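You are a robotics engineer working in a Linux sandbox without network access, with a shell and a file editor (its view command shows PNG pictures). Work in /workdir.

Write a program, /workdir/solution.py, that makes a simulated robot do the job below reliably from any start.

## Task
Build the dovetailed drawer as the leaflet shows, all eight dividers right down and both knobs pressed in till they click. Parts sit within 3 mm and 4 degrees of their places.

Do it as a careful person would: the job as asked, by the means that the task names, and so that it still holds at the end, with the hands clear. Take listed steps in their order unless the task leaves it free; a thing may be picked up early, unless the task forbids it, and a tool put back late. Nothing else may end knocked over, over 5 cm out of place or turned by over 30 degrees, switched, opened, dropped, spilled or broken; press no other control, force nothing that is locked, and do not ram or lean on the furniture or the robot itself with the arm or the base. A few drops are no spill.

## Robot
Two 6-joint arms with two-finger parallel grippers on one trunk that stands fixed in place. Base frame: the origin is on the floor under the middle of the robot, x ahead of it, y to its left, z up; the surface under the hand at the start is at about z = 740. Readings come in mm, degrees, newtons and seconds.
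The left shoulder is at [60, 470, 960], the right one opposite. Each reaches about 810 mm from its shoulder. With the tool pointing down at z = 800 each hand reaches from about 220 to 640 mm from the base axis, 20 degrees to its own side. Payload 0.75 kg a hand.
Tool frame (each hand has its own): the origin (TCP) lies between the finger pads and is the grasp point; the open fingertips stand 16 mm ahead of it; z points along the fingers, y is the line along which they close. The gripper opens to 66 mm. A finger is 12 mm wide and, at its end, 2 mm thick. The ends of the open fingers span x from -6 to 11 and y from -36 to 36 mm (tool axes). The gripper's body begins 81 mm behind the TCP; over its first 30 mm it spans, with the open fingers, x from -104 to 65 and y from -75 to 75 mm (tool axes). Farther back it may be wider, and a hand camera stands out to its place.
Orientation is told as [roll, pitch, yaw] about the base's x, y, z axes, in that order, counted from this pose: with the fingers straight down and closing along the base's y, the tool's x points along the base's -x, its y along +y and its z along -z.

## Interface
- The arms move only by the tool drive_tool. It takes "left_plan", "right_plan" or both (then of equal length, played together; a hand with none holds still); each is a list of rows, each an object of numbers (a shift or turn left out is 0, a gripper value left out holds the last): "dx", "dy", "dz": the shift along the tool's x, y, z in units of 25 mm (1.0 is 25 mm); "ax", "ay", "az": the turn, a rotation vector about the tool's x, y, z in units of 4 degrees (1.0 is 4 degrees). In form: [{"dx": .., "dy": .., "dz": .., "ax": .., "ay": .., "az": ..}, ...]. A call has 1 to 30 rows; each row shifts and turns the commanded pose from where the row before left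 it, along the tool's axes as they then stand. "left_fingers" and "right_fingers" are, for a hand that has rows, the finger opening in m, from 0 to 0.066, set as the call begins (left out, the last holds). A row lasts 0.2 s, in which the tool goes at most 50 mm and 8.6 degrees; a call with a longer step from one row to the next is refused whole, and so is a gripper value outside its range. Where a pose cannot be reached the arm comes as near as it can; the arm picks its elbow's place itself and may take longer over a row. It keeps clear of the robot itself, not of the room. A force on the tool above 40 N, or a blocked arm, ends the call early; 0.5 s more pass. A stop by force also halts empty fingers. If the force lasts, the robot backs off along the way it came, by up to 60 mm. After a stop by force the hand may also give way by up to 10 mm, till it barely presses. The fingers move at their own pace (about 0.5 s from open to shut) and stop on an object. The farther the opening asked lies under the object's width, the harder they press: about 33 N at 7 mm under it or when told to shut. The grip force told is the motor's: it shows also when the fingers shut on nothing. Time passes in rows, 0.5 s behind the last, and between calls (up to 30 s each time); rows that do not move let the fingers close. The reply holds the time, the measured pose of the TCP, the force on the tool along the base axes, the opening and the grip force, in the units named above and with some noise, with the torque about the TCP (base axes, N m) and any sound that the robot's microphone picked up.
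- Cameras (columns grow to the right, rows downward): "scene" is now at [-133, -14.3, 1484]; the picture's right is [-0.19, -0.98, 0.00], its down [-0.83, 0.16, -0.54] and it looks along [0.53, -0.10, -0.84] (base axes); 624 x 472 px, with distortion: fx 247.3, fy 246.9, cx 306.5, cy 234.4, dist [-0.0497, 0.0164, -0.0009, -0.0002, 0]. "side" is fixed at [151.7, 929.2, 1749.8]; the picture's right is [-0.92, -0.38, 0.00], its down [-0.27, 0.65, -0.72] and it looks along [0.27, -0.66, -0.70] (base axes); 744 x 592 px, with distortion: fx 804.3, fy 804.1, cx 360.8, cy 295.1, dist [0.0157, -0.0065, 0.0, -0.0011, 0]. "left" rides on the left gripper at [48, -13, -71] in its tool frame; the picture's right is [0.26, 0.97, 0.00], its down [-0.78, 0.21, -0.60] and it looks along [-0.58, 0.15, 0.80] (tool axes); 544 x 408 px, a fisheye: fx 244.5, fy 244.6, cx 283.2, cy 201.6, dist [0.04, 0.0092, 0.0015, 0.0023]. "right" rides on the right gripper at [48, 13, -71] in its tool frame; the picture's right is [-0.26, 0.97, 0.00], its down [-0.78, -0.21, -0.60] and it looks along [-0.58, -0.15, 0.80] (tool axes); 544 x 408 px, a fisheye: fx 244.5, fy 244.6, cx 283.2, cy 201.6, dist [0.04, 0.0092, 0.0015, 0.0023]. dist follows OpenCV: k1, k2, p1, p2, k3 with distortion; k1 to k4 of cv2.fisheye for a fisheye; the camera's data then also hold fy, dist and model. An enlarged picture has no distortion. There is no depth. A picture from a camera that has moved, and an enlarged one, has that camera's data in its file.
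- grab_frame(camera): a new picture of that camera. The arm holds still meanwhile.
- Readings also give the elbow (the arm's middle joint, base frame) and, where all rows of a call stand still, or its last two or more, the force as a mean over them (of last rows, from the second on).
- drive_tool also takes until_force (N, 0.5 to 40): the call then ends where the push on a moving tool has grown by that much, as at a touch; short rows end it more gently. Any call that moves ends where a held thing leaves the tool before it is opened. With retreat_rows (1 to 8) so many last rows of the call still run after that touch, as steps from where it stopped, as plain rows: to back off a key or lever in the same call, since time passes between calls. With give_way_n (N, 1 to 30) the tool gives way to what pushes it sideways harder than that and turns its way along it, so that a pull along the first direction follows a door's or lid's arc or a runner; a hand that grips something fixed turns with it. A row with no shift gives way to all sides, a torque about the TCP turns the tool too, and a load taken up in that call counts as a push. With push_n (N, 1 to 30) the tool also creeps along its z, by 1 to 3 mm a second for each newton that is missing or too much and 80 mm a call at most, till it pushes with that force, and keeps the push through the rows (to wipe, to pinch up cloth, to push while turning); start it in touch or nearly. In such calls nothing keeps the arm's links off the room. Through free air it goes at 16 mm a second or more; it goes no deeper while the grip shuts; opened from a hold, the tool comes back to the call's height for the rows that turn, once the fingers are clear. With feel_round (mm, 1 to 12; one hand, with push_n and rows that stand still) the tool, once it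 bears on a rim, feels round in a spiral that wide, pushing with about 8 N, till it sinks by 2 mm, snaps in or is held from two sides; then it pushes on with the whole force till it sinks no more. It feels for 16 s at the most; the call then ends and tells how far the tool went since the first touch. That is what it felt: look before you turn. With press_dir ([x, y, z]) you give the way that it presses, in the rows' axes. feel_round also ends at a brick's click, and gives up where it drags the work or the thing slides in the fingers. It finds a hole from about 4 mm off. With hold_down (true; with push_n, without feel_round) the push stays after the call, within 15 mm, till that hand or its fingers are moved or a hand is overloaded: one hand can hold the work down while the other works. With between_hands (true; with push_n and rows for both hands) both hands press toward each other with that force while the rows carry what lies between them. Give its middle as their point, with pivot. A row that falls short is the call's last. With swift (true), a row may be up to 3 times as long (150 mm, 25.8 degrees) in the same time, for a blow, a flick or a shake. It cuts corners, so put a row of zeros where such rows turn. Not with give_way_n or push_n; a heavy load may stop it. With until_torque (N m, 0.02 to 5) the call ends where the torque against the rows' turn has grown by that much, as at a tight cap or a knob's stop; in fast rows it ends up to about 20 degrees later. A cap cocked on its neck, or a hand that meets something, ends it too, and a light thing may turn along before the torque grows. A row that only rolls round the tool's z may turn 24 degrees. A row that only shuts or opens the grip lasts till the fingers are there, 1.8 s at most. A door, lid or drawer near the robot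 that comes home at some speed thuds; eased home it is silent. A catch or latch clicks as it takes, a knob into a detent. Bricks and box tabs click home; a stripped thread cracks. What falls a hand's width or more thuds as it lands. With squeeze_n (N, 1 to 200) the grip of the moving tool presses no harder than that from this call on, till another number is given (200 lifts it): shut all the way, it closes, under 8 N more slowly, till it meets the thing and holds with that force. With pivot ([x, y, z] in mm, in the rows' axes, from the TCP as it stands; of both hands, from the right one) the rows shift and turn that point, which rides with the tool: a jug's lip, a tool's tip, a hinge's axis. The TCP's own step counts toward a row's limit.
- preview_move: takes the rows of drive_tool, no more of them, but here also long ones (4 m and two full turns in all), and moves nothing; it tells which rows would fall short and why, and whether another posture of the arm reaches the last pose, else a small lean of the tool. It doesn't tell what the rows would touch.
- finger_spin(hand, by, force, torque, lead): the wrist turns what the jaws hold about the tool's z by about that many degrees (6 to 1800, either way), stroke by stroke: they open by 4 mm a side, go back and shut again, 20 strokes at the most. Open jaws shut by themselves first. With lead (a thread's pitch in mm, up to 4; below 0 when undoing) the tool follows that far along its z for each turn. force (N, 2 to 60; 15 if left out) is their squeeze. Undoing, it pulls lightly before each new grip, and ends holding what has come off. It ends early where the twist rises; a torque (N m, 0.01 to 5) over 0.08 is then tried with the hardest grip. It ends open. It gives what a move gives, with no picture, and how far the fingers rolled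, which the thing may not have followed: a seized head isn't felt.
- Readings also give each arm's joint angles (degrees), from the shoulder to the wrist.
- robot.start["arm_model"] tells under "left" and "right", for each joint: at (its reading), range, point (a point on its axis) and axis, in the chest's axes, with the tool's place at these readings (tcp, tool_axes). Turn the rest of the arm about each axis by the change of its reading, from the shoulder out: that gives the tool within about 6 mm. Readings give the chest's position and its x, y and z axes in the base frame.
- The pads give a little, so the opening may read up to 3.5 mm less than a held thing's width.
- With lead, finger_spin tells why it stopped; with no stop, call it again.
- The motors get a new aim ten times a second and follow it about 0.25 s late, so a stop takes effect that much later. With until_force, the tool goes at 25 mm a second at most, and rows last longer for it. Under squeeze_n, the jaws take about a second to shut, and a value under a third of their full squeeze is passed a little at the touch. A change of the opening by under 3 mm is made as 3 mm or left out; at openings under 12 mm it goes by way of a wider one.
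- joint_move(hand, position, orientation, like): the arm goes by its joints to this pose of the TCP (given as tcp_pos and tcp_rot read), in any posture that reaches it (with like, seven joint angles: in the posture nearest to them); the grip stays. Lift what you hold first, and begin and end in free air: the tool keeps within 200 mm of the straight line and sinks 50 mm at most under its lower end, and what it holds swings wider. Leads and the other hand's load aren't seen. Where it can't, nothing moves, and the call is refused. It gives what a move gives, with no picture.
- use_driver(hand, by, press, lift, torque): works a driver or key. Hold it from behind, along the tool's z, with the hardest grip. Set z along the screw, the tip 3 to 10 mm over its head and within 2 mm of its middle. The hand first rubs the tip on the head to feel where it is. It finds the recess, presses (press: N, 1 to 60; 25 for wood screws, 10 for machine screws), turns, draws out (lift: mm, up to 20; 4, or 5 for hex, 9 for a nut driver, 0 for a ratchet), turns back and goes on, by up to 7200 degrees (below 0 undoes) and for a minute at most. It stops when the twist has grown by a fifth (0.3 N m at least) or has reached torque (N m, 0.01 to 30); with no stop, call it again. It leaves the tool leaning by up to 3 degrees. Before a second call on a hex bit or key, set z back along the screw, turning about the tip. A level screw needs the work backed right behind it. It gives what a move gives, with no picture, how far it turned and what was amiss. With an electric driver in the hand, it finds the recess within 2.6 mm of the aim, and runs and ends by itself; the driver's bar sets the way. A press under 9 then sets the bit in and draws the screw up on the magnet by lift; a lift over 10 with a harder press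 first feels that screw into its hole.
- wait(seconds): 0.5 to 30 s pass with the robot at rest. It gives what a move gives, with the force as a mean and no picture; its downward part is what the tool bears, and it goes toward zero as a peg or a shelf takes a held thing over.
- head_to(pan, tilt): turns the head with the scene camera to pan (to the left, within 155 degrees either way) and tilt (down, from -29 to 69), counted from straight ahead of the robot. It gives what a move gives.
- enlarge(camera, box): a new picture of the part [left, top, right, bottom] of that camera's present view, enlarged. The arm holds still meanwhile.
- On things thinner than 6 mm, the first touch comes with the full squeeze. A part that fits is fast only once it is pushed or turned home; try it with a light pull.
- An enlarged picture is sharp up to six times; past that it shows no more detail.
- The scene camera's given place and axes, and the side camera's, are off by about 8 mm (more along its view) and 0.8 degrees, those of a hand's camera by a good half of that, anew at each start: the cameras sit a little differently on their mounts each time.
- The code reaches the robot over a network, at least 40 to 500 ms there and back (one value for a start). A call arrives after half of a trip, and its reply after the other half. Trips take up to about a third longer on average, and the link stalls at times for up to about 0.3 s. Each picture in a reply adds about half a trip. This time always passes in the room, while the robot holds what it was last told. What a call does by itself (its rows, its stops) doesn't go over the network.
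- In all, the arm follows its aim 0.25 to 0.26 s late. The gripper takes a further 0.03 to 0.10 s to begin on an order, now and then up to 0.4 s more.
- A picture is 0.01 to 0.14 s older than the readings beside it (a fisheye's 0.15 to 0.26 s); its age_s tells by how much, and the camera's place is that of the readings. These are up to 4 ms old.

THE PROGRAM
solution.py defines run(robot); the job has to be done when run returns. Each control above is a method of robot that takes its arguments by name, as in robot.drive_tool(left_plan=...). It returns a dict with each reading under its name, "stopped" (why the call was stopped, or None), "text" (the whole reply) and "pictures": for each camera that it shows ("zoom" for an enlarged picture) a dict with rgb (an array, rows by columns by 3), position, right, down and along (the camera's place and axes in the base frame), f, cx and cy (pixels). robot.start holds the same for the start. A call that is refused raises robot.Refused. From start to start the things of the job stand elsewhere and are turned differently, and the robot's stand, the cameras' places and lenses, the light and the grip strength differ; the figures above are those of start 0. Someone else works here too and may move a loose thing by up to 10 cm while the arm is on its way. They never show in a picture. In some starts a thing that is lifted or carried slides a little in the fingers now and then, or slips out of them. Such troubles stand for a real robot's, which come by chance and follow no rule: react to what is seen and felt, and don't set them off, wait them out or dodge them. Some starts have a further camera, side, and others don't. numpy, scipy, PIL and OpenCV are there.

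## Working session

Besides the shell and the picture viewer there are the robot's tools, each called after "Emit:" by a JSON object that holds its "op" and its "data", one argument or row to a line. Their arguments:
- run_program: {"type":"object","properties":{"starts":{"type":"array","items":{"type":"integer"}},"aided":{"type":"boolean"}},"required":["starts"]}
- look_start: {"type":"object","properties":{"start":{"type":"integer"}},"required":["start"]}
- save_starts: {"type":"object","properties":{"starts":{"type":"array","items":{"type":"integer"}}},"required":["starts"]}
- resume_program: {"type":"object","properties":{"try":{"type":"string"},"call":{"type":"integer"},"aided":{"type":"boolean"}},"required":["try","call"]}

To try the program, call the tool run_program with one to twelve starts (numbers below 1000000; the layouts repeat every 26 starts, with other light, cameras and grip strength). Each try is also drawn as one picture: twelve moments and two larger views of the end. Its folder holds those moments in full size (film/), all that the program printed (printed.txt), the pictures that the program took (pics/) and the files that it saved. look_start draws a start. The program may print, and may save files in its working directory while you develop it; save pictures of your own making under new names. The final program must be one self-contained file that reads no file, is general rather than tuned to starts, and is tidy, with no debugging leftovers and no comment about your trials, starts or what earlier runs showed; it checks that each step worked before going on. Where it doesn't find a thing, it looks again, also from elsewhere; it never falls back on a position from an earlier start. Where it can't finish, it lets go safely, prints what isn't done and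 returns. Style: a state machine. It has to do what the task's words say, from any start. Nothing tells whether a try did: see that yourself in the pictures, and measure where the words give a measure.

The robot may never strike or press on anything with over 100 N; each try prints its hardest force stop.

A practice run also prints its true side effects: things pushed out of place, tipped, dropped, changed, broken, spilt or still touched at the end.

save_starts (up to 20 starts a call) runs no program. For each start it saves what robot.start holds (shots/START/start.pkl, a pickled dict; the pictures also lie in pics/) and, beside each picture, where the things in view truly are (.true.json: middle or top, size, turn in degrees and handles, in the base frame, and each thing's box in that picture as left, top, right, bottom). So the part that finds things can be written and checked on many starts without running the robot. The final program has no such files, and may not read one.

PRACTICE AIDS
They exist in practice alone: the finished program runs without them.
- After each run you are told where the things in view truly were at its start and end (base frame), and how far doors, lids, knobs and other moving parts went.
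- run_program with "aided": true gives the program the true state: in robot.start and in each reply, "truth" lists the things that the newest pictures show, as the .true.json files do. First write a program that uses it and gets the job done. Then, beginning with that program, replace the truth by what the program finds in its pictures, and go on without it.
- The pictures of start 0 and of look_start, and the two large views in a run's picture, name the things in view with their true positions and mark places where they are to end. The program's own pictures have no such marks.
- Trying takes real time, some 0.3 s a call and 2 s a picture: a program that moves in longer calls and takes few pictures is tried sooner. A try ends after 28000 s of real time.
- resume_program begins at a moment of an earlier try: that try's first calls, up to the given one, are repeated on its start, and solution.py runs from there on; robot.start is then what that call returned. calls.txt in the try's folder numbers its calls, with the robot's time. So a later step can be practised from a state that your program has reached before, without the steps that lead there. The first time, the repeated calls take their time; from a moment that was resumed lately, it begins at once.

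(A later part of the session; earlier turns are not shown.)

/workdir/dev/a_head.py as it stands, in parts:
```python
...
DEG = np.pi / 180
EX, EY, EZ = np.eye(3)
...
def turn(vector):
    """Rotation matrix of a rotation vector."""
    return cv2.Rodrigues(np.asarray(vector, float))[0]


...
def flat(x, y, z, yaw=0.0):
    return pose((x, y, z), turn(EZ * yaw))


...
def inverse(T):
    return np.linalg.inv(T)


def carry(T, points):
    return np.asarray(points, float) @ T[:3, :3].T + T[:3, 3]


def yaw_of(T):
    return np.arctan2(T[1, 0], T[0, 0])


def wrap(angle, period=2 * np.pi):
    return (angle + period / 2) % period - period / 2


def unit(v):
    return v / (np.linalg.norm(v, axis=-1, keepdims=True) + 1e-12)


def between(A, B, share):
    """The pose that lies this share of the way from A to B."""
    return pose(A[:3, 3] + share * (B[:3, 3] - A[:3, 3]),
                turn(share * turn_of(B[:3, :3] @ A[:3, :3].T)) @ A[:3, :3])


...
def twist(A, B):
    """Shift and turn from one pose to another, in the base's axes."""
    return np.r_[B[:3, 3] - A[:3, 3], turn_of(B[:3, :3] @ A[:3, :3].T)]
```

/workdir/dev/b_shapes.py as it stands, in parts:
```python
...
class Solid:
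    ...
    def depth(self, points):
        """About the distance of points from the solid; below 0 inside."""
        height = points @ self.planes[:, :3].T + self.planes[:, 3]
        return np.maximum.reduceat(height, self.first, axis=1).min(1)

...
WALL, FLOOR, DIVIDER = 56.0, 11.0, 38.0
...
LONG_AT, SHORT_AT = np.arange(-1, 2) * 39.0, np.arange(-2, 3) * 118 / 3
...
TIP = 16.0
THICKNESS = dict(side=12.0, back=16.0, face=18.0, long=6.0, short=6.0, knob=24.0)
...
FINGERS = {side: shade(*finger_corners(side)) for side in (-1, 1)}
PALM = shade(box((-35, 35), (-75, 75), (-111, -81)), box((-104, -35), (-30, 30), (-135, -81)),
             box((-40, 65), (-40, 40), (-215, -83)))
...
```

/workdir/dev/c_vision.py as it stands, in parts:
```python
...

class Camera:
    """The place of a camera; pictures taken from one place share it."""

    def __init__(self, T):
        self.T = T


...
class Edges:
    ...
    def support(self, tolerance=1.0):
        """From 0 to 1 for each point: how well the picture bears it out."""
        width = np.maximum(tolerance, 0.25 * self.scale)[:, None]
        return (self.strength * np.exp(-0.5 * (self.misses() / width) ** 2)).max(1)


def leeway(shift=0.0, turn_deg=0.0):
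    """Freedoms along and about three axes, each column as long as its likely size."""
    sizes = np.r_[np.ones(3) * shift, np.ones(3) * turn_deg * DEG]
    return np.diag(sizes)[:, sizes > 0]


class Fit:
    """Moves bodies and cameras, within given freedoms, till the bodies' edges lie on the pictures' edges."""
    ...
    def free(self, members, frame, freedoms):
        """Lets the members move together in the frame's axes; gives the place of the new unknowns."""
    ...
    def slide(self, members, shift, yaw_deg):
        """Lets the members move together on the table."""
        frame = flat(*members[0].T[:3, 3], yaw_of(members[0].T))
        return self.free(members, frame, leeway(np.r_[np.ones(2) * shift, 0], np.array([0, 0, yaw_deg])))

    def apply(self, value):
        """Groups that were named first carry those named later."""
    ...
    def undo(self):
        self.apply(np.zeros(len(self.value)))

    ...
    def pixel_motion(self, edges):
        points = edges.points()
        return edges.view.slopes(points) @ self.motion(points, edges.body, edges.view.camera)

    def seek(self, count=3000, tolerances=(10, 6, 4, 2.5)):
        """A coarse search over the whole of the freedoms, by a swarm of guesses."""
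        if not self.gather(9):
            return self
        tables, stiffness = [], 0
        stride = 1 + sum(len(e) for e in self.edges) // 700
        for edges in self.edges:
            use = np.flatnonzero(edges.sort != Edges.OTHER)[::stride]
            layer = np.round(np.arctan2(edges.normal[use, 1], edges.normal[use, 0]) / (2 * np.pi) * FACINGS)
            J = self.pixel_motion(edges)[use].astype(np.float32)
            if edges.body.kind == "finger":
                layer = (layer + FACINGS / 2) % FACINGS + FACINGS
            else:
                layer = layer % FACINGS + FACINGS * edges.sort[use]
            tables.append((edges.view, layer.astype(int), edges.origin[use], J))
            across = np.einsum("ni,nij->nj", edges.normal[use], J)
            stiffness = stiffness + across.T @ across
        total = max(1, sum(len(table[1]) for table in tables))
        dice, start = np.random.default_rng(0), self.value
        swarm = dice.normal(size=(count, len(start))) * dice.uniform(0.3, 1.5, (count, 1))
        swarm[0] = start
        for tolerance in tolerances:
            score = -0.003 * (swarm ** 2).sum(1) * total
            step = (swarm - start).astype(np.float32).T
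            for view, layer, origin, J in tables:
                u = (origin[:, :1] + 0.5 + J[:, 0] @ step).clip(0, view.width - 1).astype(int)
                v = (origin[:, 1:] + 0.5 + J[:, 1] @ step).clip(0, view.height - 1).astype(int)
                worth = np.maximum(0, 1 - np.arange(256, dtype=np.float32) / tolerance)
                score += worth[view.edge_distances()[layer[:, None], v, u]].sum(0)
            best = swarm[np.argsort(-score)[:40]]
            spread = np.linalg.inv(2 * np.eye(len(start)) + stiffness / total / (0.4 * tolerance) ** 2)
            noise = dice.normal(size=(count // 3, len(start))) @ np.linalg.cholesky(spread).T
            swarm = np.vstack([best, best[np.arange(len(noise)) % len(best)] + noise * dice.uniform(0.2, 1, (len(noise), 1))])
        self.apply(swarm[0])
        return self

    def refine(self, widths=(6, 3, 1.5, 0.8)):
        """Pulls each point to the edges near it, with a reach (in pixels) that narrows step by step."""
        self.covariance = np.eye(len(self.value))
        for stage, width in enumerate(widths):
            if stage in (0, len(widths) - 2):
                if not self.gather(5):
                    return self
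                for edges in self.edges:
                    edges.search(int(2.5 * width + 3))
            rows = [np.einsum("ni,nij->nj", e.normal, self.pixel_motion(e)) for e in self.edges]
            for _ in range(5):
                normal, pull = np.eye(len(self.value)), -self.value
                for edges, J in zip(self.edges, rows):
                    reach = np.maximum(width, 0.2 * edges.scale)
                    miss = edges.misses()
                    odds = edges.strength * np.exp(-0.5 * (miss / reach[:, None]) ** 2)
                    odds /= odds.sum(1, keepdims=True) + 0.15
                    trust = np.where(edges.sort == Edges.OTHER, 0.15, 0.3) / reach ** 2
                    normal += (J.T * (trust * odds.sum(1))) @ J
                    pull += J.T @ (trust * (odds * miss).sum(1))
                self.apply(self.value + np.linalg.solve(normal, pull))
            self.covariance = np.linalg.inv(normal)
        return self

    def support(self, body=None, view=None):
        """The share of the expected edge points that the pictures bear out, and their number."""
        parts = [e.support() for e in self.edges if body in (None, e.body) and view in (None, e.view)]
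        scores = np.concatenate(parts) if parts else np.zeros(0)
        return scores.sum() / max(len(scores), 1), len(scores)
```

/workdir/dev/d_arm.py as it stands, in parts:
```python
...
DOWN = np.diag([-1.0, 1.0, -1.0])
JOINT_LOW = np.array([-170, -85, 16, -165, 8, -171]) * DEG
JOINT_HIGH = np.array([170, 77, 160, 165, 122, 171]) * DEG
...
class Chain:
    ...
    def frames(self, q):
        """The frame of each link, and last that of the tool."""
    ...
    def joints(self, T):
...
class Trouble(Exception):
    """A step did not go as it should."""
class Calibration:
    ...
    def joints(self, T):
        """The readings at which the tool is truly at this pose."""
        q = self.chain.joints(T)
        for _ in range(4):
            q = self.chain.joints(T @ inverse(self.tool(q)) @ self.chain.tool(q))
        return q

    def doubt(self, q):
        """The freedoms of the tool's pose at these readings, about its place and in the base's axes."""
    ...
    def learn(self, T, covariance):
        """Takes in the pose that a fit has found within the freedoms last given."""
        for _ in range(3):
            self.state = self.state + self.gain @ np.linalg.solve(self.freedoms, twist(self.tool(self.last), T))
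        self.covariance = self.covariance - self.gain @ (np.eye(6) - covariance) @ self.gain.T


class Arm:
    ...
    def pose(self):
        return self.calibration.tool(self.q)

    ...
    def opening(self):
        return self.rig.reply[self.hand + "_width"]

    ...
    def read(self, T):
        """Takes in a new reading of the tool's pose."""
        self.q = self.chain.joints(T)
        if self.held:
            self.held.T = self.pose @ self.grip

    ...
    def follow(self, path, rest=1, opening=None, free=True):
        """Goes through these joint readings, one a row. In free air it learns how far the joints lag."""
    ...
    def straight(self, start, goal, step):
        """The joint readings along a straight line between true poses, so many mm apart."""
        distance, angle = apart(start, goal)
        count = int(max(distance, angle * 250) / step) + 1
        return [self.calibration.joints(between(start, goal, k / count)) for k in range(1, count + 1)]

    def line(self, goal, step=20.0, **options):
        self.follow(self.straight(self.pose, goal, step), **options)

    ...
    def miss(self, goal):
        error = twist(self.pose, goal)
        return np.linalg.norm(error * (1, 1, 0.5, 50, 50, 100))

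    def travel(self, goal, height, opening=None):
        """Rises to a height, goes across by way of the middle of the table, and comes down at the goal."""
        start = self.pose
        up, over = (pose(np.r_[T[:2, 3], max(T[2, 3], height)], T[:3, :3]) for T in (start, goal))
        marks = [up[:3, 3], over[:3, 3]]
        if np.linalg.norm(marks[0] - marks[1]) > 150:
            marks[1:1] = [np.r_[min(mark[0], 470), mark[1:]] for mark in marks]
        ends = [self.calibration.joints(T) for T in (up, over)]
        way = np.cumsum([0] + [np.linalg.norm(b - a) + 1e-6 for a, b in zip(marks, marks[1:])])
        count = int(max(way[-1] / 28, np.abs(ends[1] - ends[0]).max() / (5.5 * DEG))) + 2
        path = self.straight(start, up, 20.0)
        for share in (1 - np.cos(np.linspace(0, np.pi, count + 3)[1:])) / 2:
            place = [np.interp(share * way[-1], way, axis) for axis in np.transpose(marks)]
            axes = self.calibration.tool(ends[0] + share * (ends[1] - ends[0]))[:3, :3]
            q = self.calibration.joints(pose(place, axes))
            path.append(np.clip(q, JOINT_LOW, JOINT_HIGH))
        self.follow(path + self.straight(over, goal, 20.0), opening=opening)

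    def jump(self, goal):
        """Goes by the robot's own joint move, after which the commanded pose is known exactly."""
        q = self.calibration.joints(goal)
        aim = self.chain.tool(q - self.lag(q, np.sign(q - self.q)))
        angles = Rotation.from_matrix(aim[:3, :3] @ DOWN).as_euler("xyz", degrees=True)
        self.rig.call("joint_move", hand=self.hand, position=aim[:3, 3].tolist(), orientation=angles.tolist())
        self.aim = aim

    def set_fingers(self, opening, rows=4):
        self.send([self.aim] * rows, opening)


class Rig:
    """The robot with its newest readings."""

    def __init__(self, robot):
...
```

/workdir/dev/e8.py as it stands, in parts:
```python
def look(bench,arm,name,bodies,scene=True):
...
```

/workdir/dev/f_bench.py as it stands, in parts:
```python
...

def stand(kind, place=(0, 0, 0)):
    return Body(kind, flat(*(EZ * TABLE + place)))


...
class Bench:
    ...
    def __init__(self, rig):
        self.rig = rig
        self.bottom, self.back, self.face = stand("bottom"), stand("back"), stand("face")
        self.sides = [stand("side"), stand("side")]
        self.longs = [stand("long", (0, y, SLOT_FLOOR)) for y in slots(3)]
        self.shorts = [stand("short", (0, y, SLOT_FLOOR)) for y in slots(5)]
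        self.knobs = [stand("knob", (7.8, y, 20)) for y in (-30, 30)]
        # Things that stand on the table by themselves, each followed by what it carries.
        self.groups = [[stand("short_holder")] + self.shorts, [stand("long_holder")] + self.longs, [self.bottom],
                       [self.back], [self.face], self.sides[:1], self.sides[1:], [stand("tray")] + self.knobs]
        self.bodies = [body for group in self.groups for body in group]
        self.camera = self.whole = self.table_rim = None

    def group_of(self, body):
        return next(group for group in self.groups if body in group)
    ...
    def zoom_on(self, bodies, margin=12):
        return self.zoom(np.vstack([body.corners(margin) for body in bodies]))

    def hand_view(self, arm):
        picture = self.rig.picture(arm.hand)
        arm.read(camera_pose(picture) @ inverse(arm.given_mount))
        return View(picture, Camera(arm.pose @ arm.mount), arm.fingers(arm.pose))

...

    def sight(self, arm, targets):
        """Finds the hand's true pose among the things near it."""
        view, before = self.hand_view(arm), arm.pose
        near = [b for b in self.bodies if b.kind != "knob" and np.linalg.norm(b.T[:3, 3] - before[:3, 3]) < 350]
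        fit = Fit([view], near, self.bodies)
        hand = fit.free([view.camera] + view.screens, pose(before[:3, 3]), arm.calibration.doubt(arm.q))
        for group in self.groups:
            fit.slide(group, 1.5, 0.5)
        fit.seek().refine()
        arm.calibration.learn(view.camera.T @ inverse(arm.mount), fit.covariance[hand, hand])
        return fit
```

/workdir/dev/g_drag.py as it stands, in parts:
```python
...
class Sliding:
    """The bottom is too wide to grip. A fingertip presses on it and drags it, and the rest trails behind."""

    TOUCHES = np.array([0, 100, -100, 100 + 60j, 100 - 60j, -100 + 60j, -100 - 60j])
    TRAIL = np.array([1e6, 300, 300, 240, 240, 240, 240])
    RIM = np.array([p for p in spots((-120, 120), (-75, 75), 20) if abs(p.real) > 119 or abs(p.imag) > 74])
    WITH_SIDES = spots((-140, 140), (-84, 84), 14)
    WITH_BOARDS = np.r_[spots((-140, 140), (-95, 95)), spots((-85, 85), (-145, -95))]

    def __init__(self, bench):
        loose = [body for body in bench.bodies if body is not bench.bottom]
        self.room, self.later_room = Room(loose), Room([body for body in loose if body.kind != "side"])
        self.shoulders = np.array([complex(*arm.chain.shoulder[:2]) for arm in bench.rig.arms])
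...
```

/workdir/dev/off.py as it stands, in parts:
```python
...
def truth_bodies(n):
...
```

```bash
cd /workdir/dev
python - <<'E'
s=open('g_drag.py').read()
s=s.replace("[1e6, 300, 300, 240, 240, 240, 240]","[1e6, 450, 450, 350, 350, 350, 350]")
open('g_drag.py','w').write(s)

s=open('c_vision.py').read()
i=s.index("    def seek("); j=s.index("    def refine(")
body=s[i:j]
body=body.replace('''def seek(self, count=3000, tolerances=(10, 6, 4, 2.5)):
        """A coarse search over the whole of the freedoms, by a swarm of guesses."""''','''def seek(self, count=3000, tolerances=(10, 6, 4, 2.5), first=None):
        """A coarse search over the whole of the freedoms (or of the first ones), by a swarm of guesses."""''')
body=body.replace("self.pixel_motion(edges)[use].astype","self.pixel_motion(edges)[use, :, :first].astype")
body=body.replace("np.random.default_rng(0), self.value\n","np.random.default_rng(0), self.value[:first]\n")
body=body.replace("self.apply(swarm[0])","self.apply(np.r_[swarm[0], self.value[len(start):]])")
s=s[:i]+body+s[j:]
s=s.replace('''class Camera:
    """The place of a camera; pictures taken from one place share it."""
''','''class Frame:
    """A pose that a fit may move, such as a camera's; pictures taken from one place share it."""
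''')
open('c_vision.py','w').write(s)
for f in('d_arm.py','f_bench.py'):
    s=open(f).read().replace("Camera(","Frame("); open(f,'w').write(s)

s=open('d_arm.py').read()
i=s.index("    def travel("); j=s.index("    def jump(")
s=s[:i]+'''    def travel(self, goal, height, opening=None):
        """Rises to a height, goes across on the near side of the table, and comes down at the goal."""
        start = self.pose
        up, over = (pose(np.r_[T[:2, 3], max(T[2, 3], height)], T[:3, :3]) for T in (start, goal))
        marks = [up[:3, 3], over[:3, 3]]
        if np.linalg.norm(marks[0] - marks[1]) > 150:
            marks[1:1] = [np.r_[min(mark[0], 470), mark[1:]] for mark in marks]
        way = np.cumsum([0] + [np.linalg.norm(b - a) + 1e-6 for a, b in zip(marks, marks[1:])])
        swing = np.linspace(*(self.calibration.joints(T) for T in (up, over)), 9)
        yaws = np.unwrap([np.arctan2(*self.calibration.tool(q)[1::-1, 1]) for q in swing])
        yaw = yaws[-1] - yaws[0]
        count = int(max(way[-1] / 28, abs(yaw) / (5 * DEG), np.ptp(swing, axis=0).max() / (6 * DEG))) + 4
        path = self.straight(start, up, 20.0)
        for share in (1 - np.cos(np.linspace(0, np.pi, count)[1:])) / 2:
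            axes = turn(EZ * yaw * share) @ between(up, pose(axes=turn(-EZ * yaw)) @ over, share)[:3, :3]
            place = np.array([np.interp(share * way[-1], way, axis) for axis in np.transpose(marks)])
            wrist = place - axes[:, 2] * self.chain.palm - self.chain.shoulder
            place[:2] -= unit(wrist[:2]) * max(0, np.linalg.norm(wrist) - REACH - 8)
            path.append(np.clip(self.calibration.joints(pose(place, axes)), JOINT_LOW, JOINT_HIGH))
        self.follow(path + self.straight(over, goal, 20.0), opening=opening)

    def rise(self, height, step=20.0, **options):
        self.line(pose(EZ * height) @ self.pose, step, **options)

    def strain(self, T):
        """0 for a pose that is reached with ease."""
        q = self.calibration.joints(T)
        wrist = np.linalg.norm(self.chain.frames(q)[4][:3, 3] - self.chain.shoulder)
        beyond = np.maximum(JOINT_LOW + 12 * DEG - q, q - JOINT_HIGH + 12 * DEG).clip(0)[[0, 1, 3, 4, 5]]
        return (((beyond / (3 * DEG)) ** 2).sum() + (max(0, wrist - REACH + 45) / 30) ** 2 + (max(0, wrist - REACH) / 2) ** 2
                + self.miss_between(self.calibration.tool(q), T))

'''+s[j:]
s=s.replace("""        error = twist(self.pose, goal)
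        return np.linalg.norm(error * (1, 1, 0.5, 50, 50, 100))
""","""        return self.miss_between(self.pose, goal)

    @staticmethod
    def miss_between(A, B):
        return np.linalg.norm(twist(A, B) * (1, 1, 0.5, 50, 50, 100))
""")
s=s.replace("JOINT_LOW = np.array([-170, -85, 16,","REACH = 588.0\nJOINT_LOW = np.array([-170, -85, 12,")
open('d_arm.py','w').write(s)

s=open('f_bench.py').read()
i=s.index("    def sight(")
s=s[:i]+'''    def look(self, arm, focus=(), doubts=None):
        """Looks with the hand, and with the head at the focus; fits the hand, its load and the things near it.

        Doubts give wider freedoms to some bodies, in their own axes."""
        views, doubts = [self.hand_view(arm)], doubts or {}
        if focus:
            views.append(self.zoom_on(focus))
        tool, load = arm.pose, [arm.held] if arm.held else []
        near = [b for b in self.bodies if np.linalg.norm(b.T[:3, 3] - tool[:3, 3]) < 330 or b in focus]
        fit = Fit(views, near, self.bodies)
        hand = fit.free([views[0].camera] + views[0].screens + load, pose(tool[:3, 3]), arm.calibration.doubt(arm.q))
        if self.built:
            fit.slide([self.drawer] + self.built, 2.5, 0.8)
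        for group in self.groups:
            if group[0] in near:
                fit.slide(group, 1.5, 0.5)
        for body in load:
            fit.free(load, tool @ pose(EZ * (TIP - 4)), doubts.get(body, SLIP))
        for body, freedoms in doubts.items():
            if body not in load:
                fit.free([body], body.T @ pose((body.solid.low + body.solid.high) / 2), freedoms)
        coarse = len(fit.value)
        for body in self.built:
            if body not in doubts:
                fit.slide([body], 0.6, 0.2)
        fit.seek(first=coarse).refine()
        if fit.support(view=views[0])[0] < 0.35:
            fit.undo()
            raise Trouble(f"the {arm.hand} camera does not show what it should")
        arm.calibration.learn(views[0].camera.T @ inverse(arm.mount), fit.covariance[hand, hand])
        if arm.held:
            arm.grip = inverse(arm.pose) @ arm.held.T
        return fit

    def take_out(self, part):
        """The part no longer stands where it stood."""
        self.groups = [rest for rest in ([b for b in group if b is not part] for group in self.groups) if rest]
'''
s=s.replace("        self.camera = self.whole = self.table_rim = None\n","        self.camera = self.whole = self.table_rim = None\n        self.drawer, self.built = Frame(np.eye(4)), []\n")
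s=s.replace("def stand(kind","""SLIP = leeway(np.array([1.5, 0.4, 1.5]), np.array([0.8, 1.2, 0.4]))


def stand(kind""").replace("table\n\nSLIP","table\n\nSLIP")
open('f_bench.py','w').write(s)
E
cat > h_grasp.py <<'E'


# ---------------------------------------------------------------- grasps

def lifted(T, height):
    return pose(EZ * height) @ T


def clearance(T, openings, points):
    """The room between the gripper at this pose and these points, for each opening."""
    local = carry(inverse(T), points)
    local = local[np.linalg.norm(local + 50 * EZ, axis=1) < 140]
    if not len(local):
        return np.full(len(openings), 50.0)
    palm = PALM.depth(local).min() - 4
    local[:, 1] = abs(local[:, 1])
    return np.array([min(palm, FINGERS[1].depth(local - EY * opening / 2).min()) for opening in openings])


def edge_points(bodies):
    deck = np.array([(178, y, 832) for y in range(-600, 600, 4)])
    return np.vstack([deck] + [carry(body.T, body.solid.point[::2]) for body in bodies])


class Grasp:
    """A hold on a part that serves both where the part stands and at its seat."""

    # The height of the fingertips in the part's frame, and their places along it, between grooves and notches.
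    PLACES = dict(side=(WALL - 24, (-19.5, 19.5)), back=(WALL - 26, (-19.7, 19.7, -59, 59)),
                  face=(WALL - 26, (-19.7, 19.7, -59, 59)), long=(DIVIDER - 17, (-19.7, 19.7)),
                  short=(DIVIDER - 14, (-19.5, 19.5, -16, 16, -23, 23)), knob=(-3.5, (-19,)))
    MARGINS = np.array([11, 9, 7, 5, 3.5])

    def __init__(self, arm, hold, flip, cost):
        self.arm, self.hold, self.flip, self.cost = arm, hold, flip, cost
        self.opening = self.release = None

    @staticmethod
    def holds(kind):
        """Tool poses in the part's frame, each with its cost."""
        height, offsets = Grasp.PLACES[kind]
        for offset in offsets:
            for tilt in np.arange(-40, 41, 5):
                for yaw in (0, np.pi):
                    axes = turn(EY * tilt * DEG) @ turn(EZ * yaw) @ DOWN
                    yield pose((offset, 0, height), axes) @ pose((-2.5, 0, -TIP)), (tilt / 20) ** 2 + (offset / 30) ** 2

    @classmethod
    def plan(cls, arms, part, seat, bodies):
        flips = [np.eye(4)] + [flat(0, 0, 0, np.pi)] * (part.kind in ("long", "short"))
        grasps = []
        for arm in arms:
            for hold, cost in cls.holds(part.kind):
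                cost += arm.strain(lifted(part.T @ hold, 75))
                if cost < 60:
                    grasps += [cls(arm, hold, flip, cost + arm.strain(lifted(seat @ flip @ hold, 65))) for flip in flips]
        points, best = edge_points([body for body in bodies if body is not part]), None
        openings = THICKNESS[part.kind] + 2 * cls.MARGINS
        for grasp in sorted(grasps, key=lambda grasp: grasp.cost):
            if best and grasp.cost > best.cost:
                break
            rooms = [np.minimum(cls.MARGINS, clearance(T @ grasp.hold, openings, points)) for T in (part.T, seat @ grasp.flip)]
            grasp.opening, grasp.release = (openings[np.argmax(room)] for room in rooms)
            grasp.cost += sum((max(0, 7 - room.max()) / 1.5) ** 2 for room in rooms)
            best = min(best or grasp, grasp, key=lambda grasp: grasp.cost)
        if best is None or best.cost > 80:
            raise Trouble(f"no hand can take the {part.kind} from where it stands")
        return best
E
cat > /tmp/g1.py <<'E'
exec(open('/workdir/dev/off.py').read())
from types import SimpleNamespace as NS
rig=Rig(NS(start=start(0)))
for n in map(int,sys.argv[1:]):
    tb=truth_bodies(n); B=[b for b in tb if b.kind=='bottom'][0]; bench=NS(bodies=tb,bottom=B,rig=rig)
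    while (p:=Sliding(bench).plan()): B.T=p[2]
    D=flat(*B.T[:3,3],wrap(yaw_of(B.T),np.pi)); of=lambda k:[b for b in tb if b.kind==k]
    jobs=list(zip(sorted(of('side'),key=lambda b:b.T[1,3]),[flat(121,0,0,np.pi/2),flat(-121,0,0,-np.pi/2)]))+[(of('back')[0],flat(0,83,0,np.pi)),(of('face')[0],flat(0,-84,0))]
    jobs+=[(k,flat(x,-93,29,np.pi/2)) for k,x in zip(of('knob'),(59,-59))]+[(k,flat(0,y,11)) for k,y in zip(of('long'),LONG_AT)]+[(k,flat(x,0,11,np.pi/2)) for k,x in zip(of('short')[::-1],SHORT_AT[::-1])]
    o=[];t=time.time()
    for b,S in jobs:
        try:
            g=Grasp.plan(rig.arms,b,D@S,tb); tip=carry(g.hold,(2.5,0,TIP))
            o.append('%s %s t%.0f o%.0f %.0f/%.0f c%.0f'%(b.kind[:2],g.arm.hand[0],np.arcsin(g.hold[0,2])/DEG,tip[0],g.opening-THICKNESS[b.kind],g.release-THICKNESS[b.kind],g.cost))
        except Trouble as e: o.append('FAIL '+b.kind)
        b.T=D@S
    print(n,'%.0fs'%(time.time()-t),' | '.join(o))
E
python /tmp/g1.py 0 2 6 8 14 19 21 24 25
```

```text
0 7s si r t20 o-20 22/22 c2 | si l t-10 o20 22/22 c3 | ba l t0 o-20 22/22 c0 | fa r t0 o20 22/22 c0 | kn r t30 o-19 22/22 c4 | kn r t30 o-19 22/22 c3 | lo l t20 o-20 14/14 c2 | lo l t10 o-20 18/22 c1 | lo l t0 o20 22/18 c0 | sh r t15 o-16 18/22 c1 | sh r t5 o-16 18/22 c0 | sh r t5 o-20 18/22 c0 | sh r t5 o-20 18/22 c0 | sh r t5 o-20 22/22 c0
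2 7s si r t20 o-20 22/22 c2 | si l t0 o20 22/22 c0 | ba l t0 o-20 22/22 c0 | fa r t0 o-20 22/22 c0 | kn r t40 o-19 22/22 c7 | kn r t40 o-19 22/22 c9 | lo l t-20 o20 14/14 c2 | lo l t-10 o20 18/22 c1 | lo l t0 o20 22/18 c0 | sh r t15 o-16 18/22 c1 | sh r t-5 o16 18/22 c0 | sh r t-5 o16 18/22 c0 | sh r t-5 o16 18/22 c0 | sh r t-5 o16 22/22 c0
6 7s si r t25 o-20 18/22 c3 | si l t0 o20 22/22 c0 | ba l t20 o-20 22/22 c2 | fa r t-5 o20 22/22 c1 | kn r t40 o-19 22/22 c20 | kn r t40 o-19 22/22 c5 | lo l t-15 o20 18/18 c1 | lo l t0 o20 18/22 c0 | lo l t0 o-20 22/18 c0 | sh r t15 o-16 18/22 c2 | sh r t15 o-16 18/22 c1 | sh r t-5 o16 18/22 c0 | sh r t-5 o16 18/22 c0 | sh r t5 o-16 22/22 c0
8 7s si r t20 o-20 22/22 c2 | si l t-15 o-20 22/22 c1 | ba l t5 o-20 22/22 c0 | fa r t0 o20 22/22 c0 | kn r t10 o-19 22/22 c1 | kn r t10 o-19 22/22 c1 | lo l t15 o-20 18/18 c1 | lo l t5 o-20 18/22 c1 | lo l t0 o-20 22/18 c0 | sh r t15 o-16 18/22 c1 | sh r t-5 o16 18/14 c1 | sh r t-5 o16 18/22 c0 | sh r t-5 o16 18/14 c0 | sh r t-5 o16 22/22 c0
14 7s si r t30 o-20 22/22 c4 | si l t0 o20 22/22 c0 | ba l t0 o20 22/22 c0 | fa r t-10 o20 22/22 c1 | kn r t35 o-19 22/22 c4 | kn r t35 o-19 22/22 c5 | lo l t10 o-20 18/18 c1 | lo l t5 o-20 18/22 c0 | lo l t0 o-20 22/18 c0 | sh r t15 o-16 18/22 c3 | sh r t15 o-16 18/22 c1 | sh r t-5 o16 18/22 c1 | sh r t-5 o16 18/22 c0 | sh r t-5 o16 22/22 c0
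19 8s si r t40 o-20 22/22 c18 | si l t0 o20 22/22 c0 | ba l t-25 o20 22/22 c2 | fa r t0 o-20 22/22 c0 | kn r t10 o-19 22/22 c1 | kn r t0 o-19 22/22 c0 | lo l t0 o20 18/18 c0 | lo l t0 o20 18/22 c0 | lo l t0 o20 22/18 c0 | sh r t30 o-16 14/22 c22 | sh r t-20 o16 18/22 c5 | sh r t-15 o16 18/22 c2 | sh r t15 o-16 18/22 c1 | sh r t-5 o16 22/22 c1
21 7s si r t25 o-20 18/22 c2 | si l t0 o20 22/22 c0 | ba l t0 o-20 22/22 c0 | fa r t0 o20 22/22 c0 | kn r t35 o-19 22/22 c5 | kn r t40 o-19 22/22 c8 | lo l t10 o-20 18/18 c1 | lo l t0 o-20 18/22 c0 | lo l t0 o-20 22/18 c0 | sh r t15 o-16 18/22 c1 | sh r t15 o-16 18/22 c1 | sh r t5 o-16 18/22 c0 | sh r t5 o-16 18/22 c0 | sh r t5 o-16 22/22 c0
24 8s si r t35 o-20 22/22 c5 | si l t0 o-20 22/22 c0 | ba l t0 o20 22/22 c0 | fa r t-10 o20 22/22 c3 | kn r t40 o-19 22/22 c6 | FAIL knob | lo l t0 o20 18/18 c0 | lo l t0 o-20 18/22 c0 | lo l t0 o20 22/18 c0 | sh r t25 o-16 18/22 c10 | sh r t-15 o16 18/22 c3 | sh r t15 o-16 18/22 c1 | sh r t-15 o16 18/22 c1 | sh r t5 o-16 22/22 c1
25 7s si r t25 o-20 22/22 c3 | si l t0 o20 14/22 c0 | ba l t0 o-20 22/22 c0 | fa r t0 o20 22/22 c0 | kn r t10 o-19 22/22 c1 | kn r t10 o-19 22/22 c1 | lo l t10 o-20 18/18 c1 | lo l t0 o20 18/22 c0 | lo l t0 o20 22/18 c0 | sh r t15 o-16 18/22 c2 | sh r t15 o-16 18/22 c1 | sh r t5 o-16 18/22 c1 | sh r t-5 o16 18/22 c0 | sh r t-5 o16 22/22 c0
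```

```bash
cd /workdir; ls -la dev; wc -l dev/*.py; cat dev/mk.sh
```

```text
total 172
drwxr-xr-x 2 agent agent  4096 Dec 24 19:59 .
drwxr-xr-x 8 agent agent  4096 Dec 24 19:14 ..
-rw-r--r-- 1 agent agent  2148 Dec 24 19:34 a_head.py
-rw-r--r-- 1 agent agent  8926 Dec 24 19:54 b_shapes.py
-rw-r--r-- 1 agent agent 15945 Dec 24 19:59 c_vision.py
-rw-r--r-- 1 agent agent 13740 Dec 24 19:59 d_arm.py
-rw-r--r-- 1 agent agent  1413 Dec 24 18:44 e1.py
-rw-r--r-- 1 agent agent  1890 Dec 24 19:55 e10.py
-rw-r--r-- 1 agent agent  2253 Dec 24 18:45 e2.py
-rw-r--r-- 1 agent agent  1047 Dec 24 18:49 e3.py
-rw-r--r-- 1 agent agent  1161 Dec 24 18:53 e4.py
-rw-r--r-- 1 agent agent  2168 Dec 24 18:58 e5.py
-rw-r--r-- 1 agent agent  2310 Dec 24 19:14 e6.py
-rw-r--r-- 1 agent agent   466 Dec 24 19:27 e7.py
-rw-r--r-- 1 agent agent  2854 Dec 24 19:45 e8.py
-rw-r--r-- 1 agent agent   820 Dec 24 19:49 e9.py
-rw-r--r-- 1 agent agent  7399 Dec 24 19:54 e_find.py
-rw-r--r-- 1 agent agent  6101 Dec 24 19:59 f_bench.py
-rw-r--r-- 1 agent agent  4170 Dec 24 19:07 fitdims.py
-rw-r--r-- 1 agent agent  5129 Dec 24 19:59 g_drag.py
-rw-r--r-- 1 agent agent  3225 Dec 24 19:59 h_grasp.py
-rw-r--r-- 1 agent agent  4156 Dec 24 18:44 lib0.py
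-rwxr-xr-x 1 agent agent   170 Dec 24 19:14 mk.sh
-rw-r--r-- 1 agent agent   621 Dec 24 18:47 mont.py
-rw-r--r-- 1 agent agent  3620 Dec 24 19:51 off.py
-rw-r--r-- 1 agent agent   229 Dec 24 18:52 off0.py
-rw-r--r-- 1 agent agent  8934 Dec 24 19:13 old_b_shapes.txt
-rw-r--r-- 1 agent agent  1990 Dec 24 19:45 z_exp.py
   78 dev/a_head.py
  196 dev/b_shapes.py
  307 dev/c_vision.py
  288 dev/d_arm.py
   24 dev/e1.py
   26 dev/e10.py
   41 dev/e2.py
   23 dev/e3.py
   24 dev/e4.py
   39 dev/e5.py
   43 dev/e6.py
    8 dev/e7.py
   45 dev/e8.py
   16 dev/e9.py
  139 dev/e_find.py
  124 dev/f_bench.py
   83 dev/fitdims.py
   88 dev/g_drag.py
   68 dev/h_grasp.py
   86 dev/lib0.py
    9 dev/mont.py
   58 dev/off.py
    4 dev/off0.py
   33 dev/z_exp.py
 1850 total
#!/bin/bash
# mk.sh [extra files] : builds solution.py
cd /workdir/dev; cat [a-y]_*.py "$@" > ../solution.py; python -m py_compile ../solution.py && wc -l ../solution.py
```

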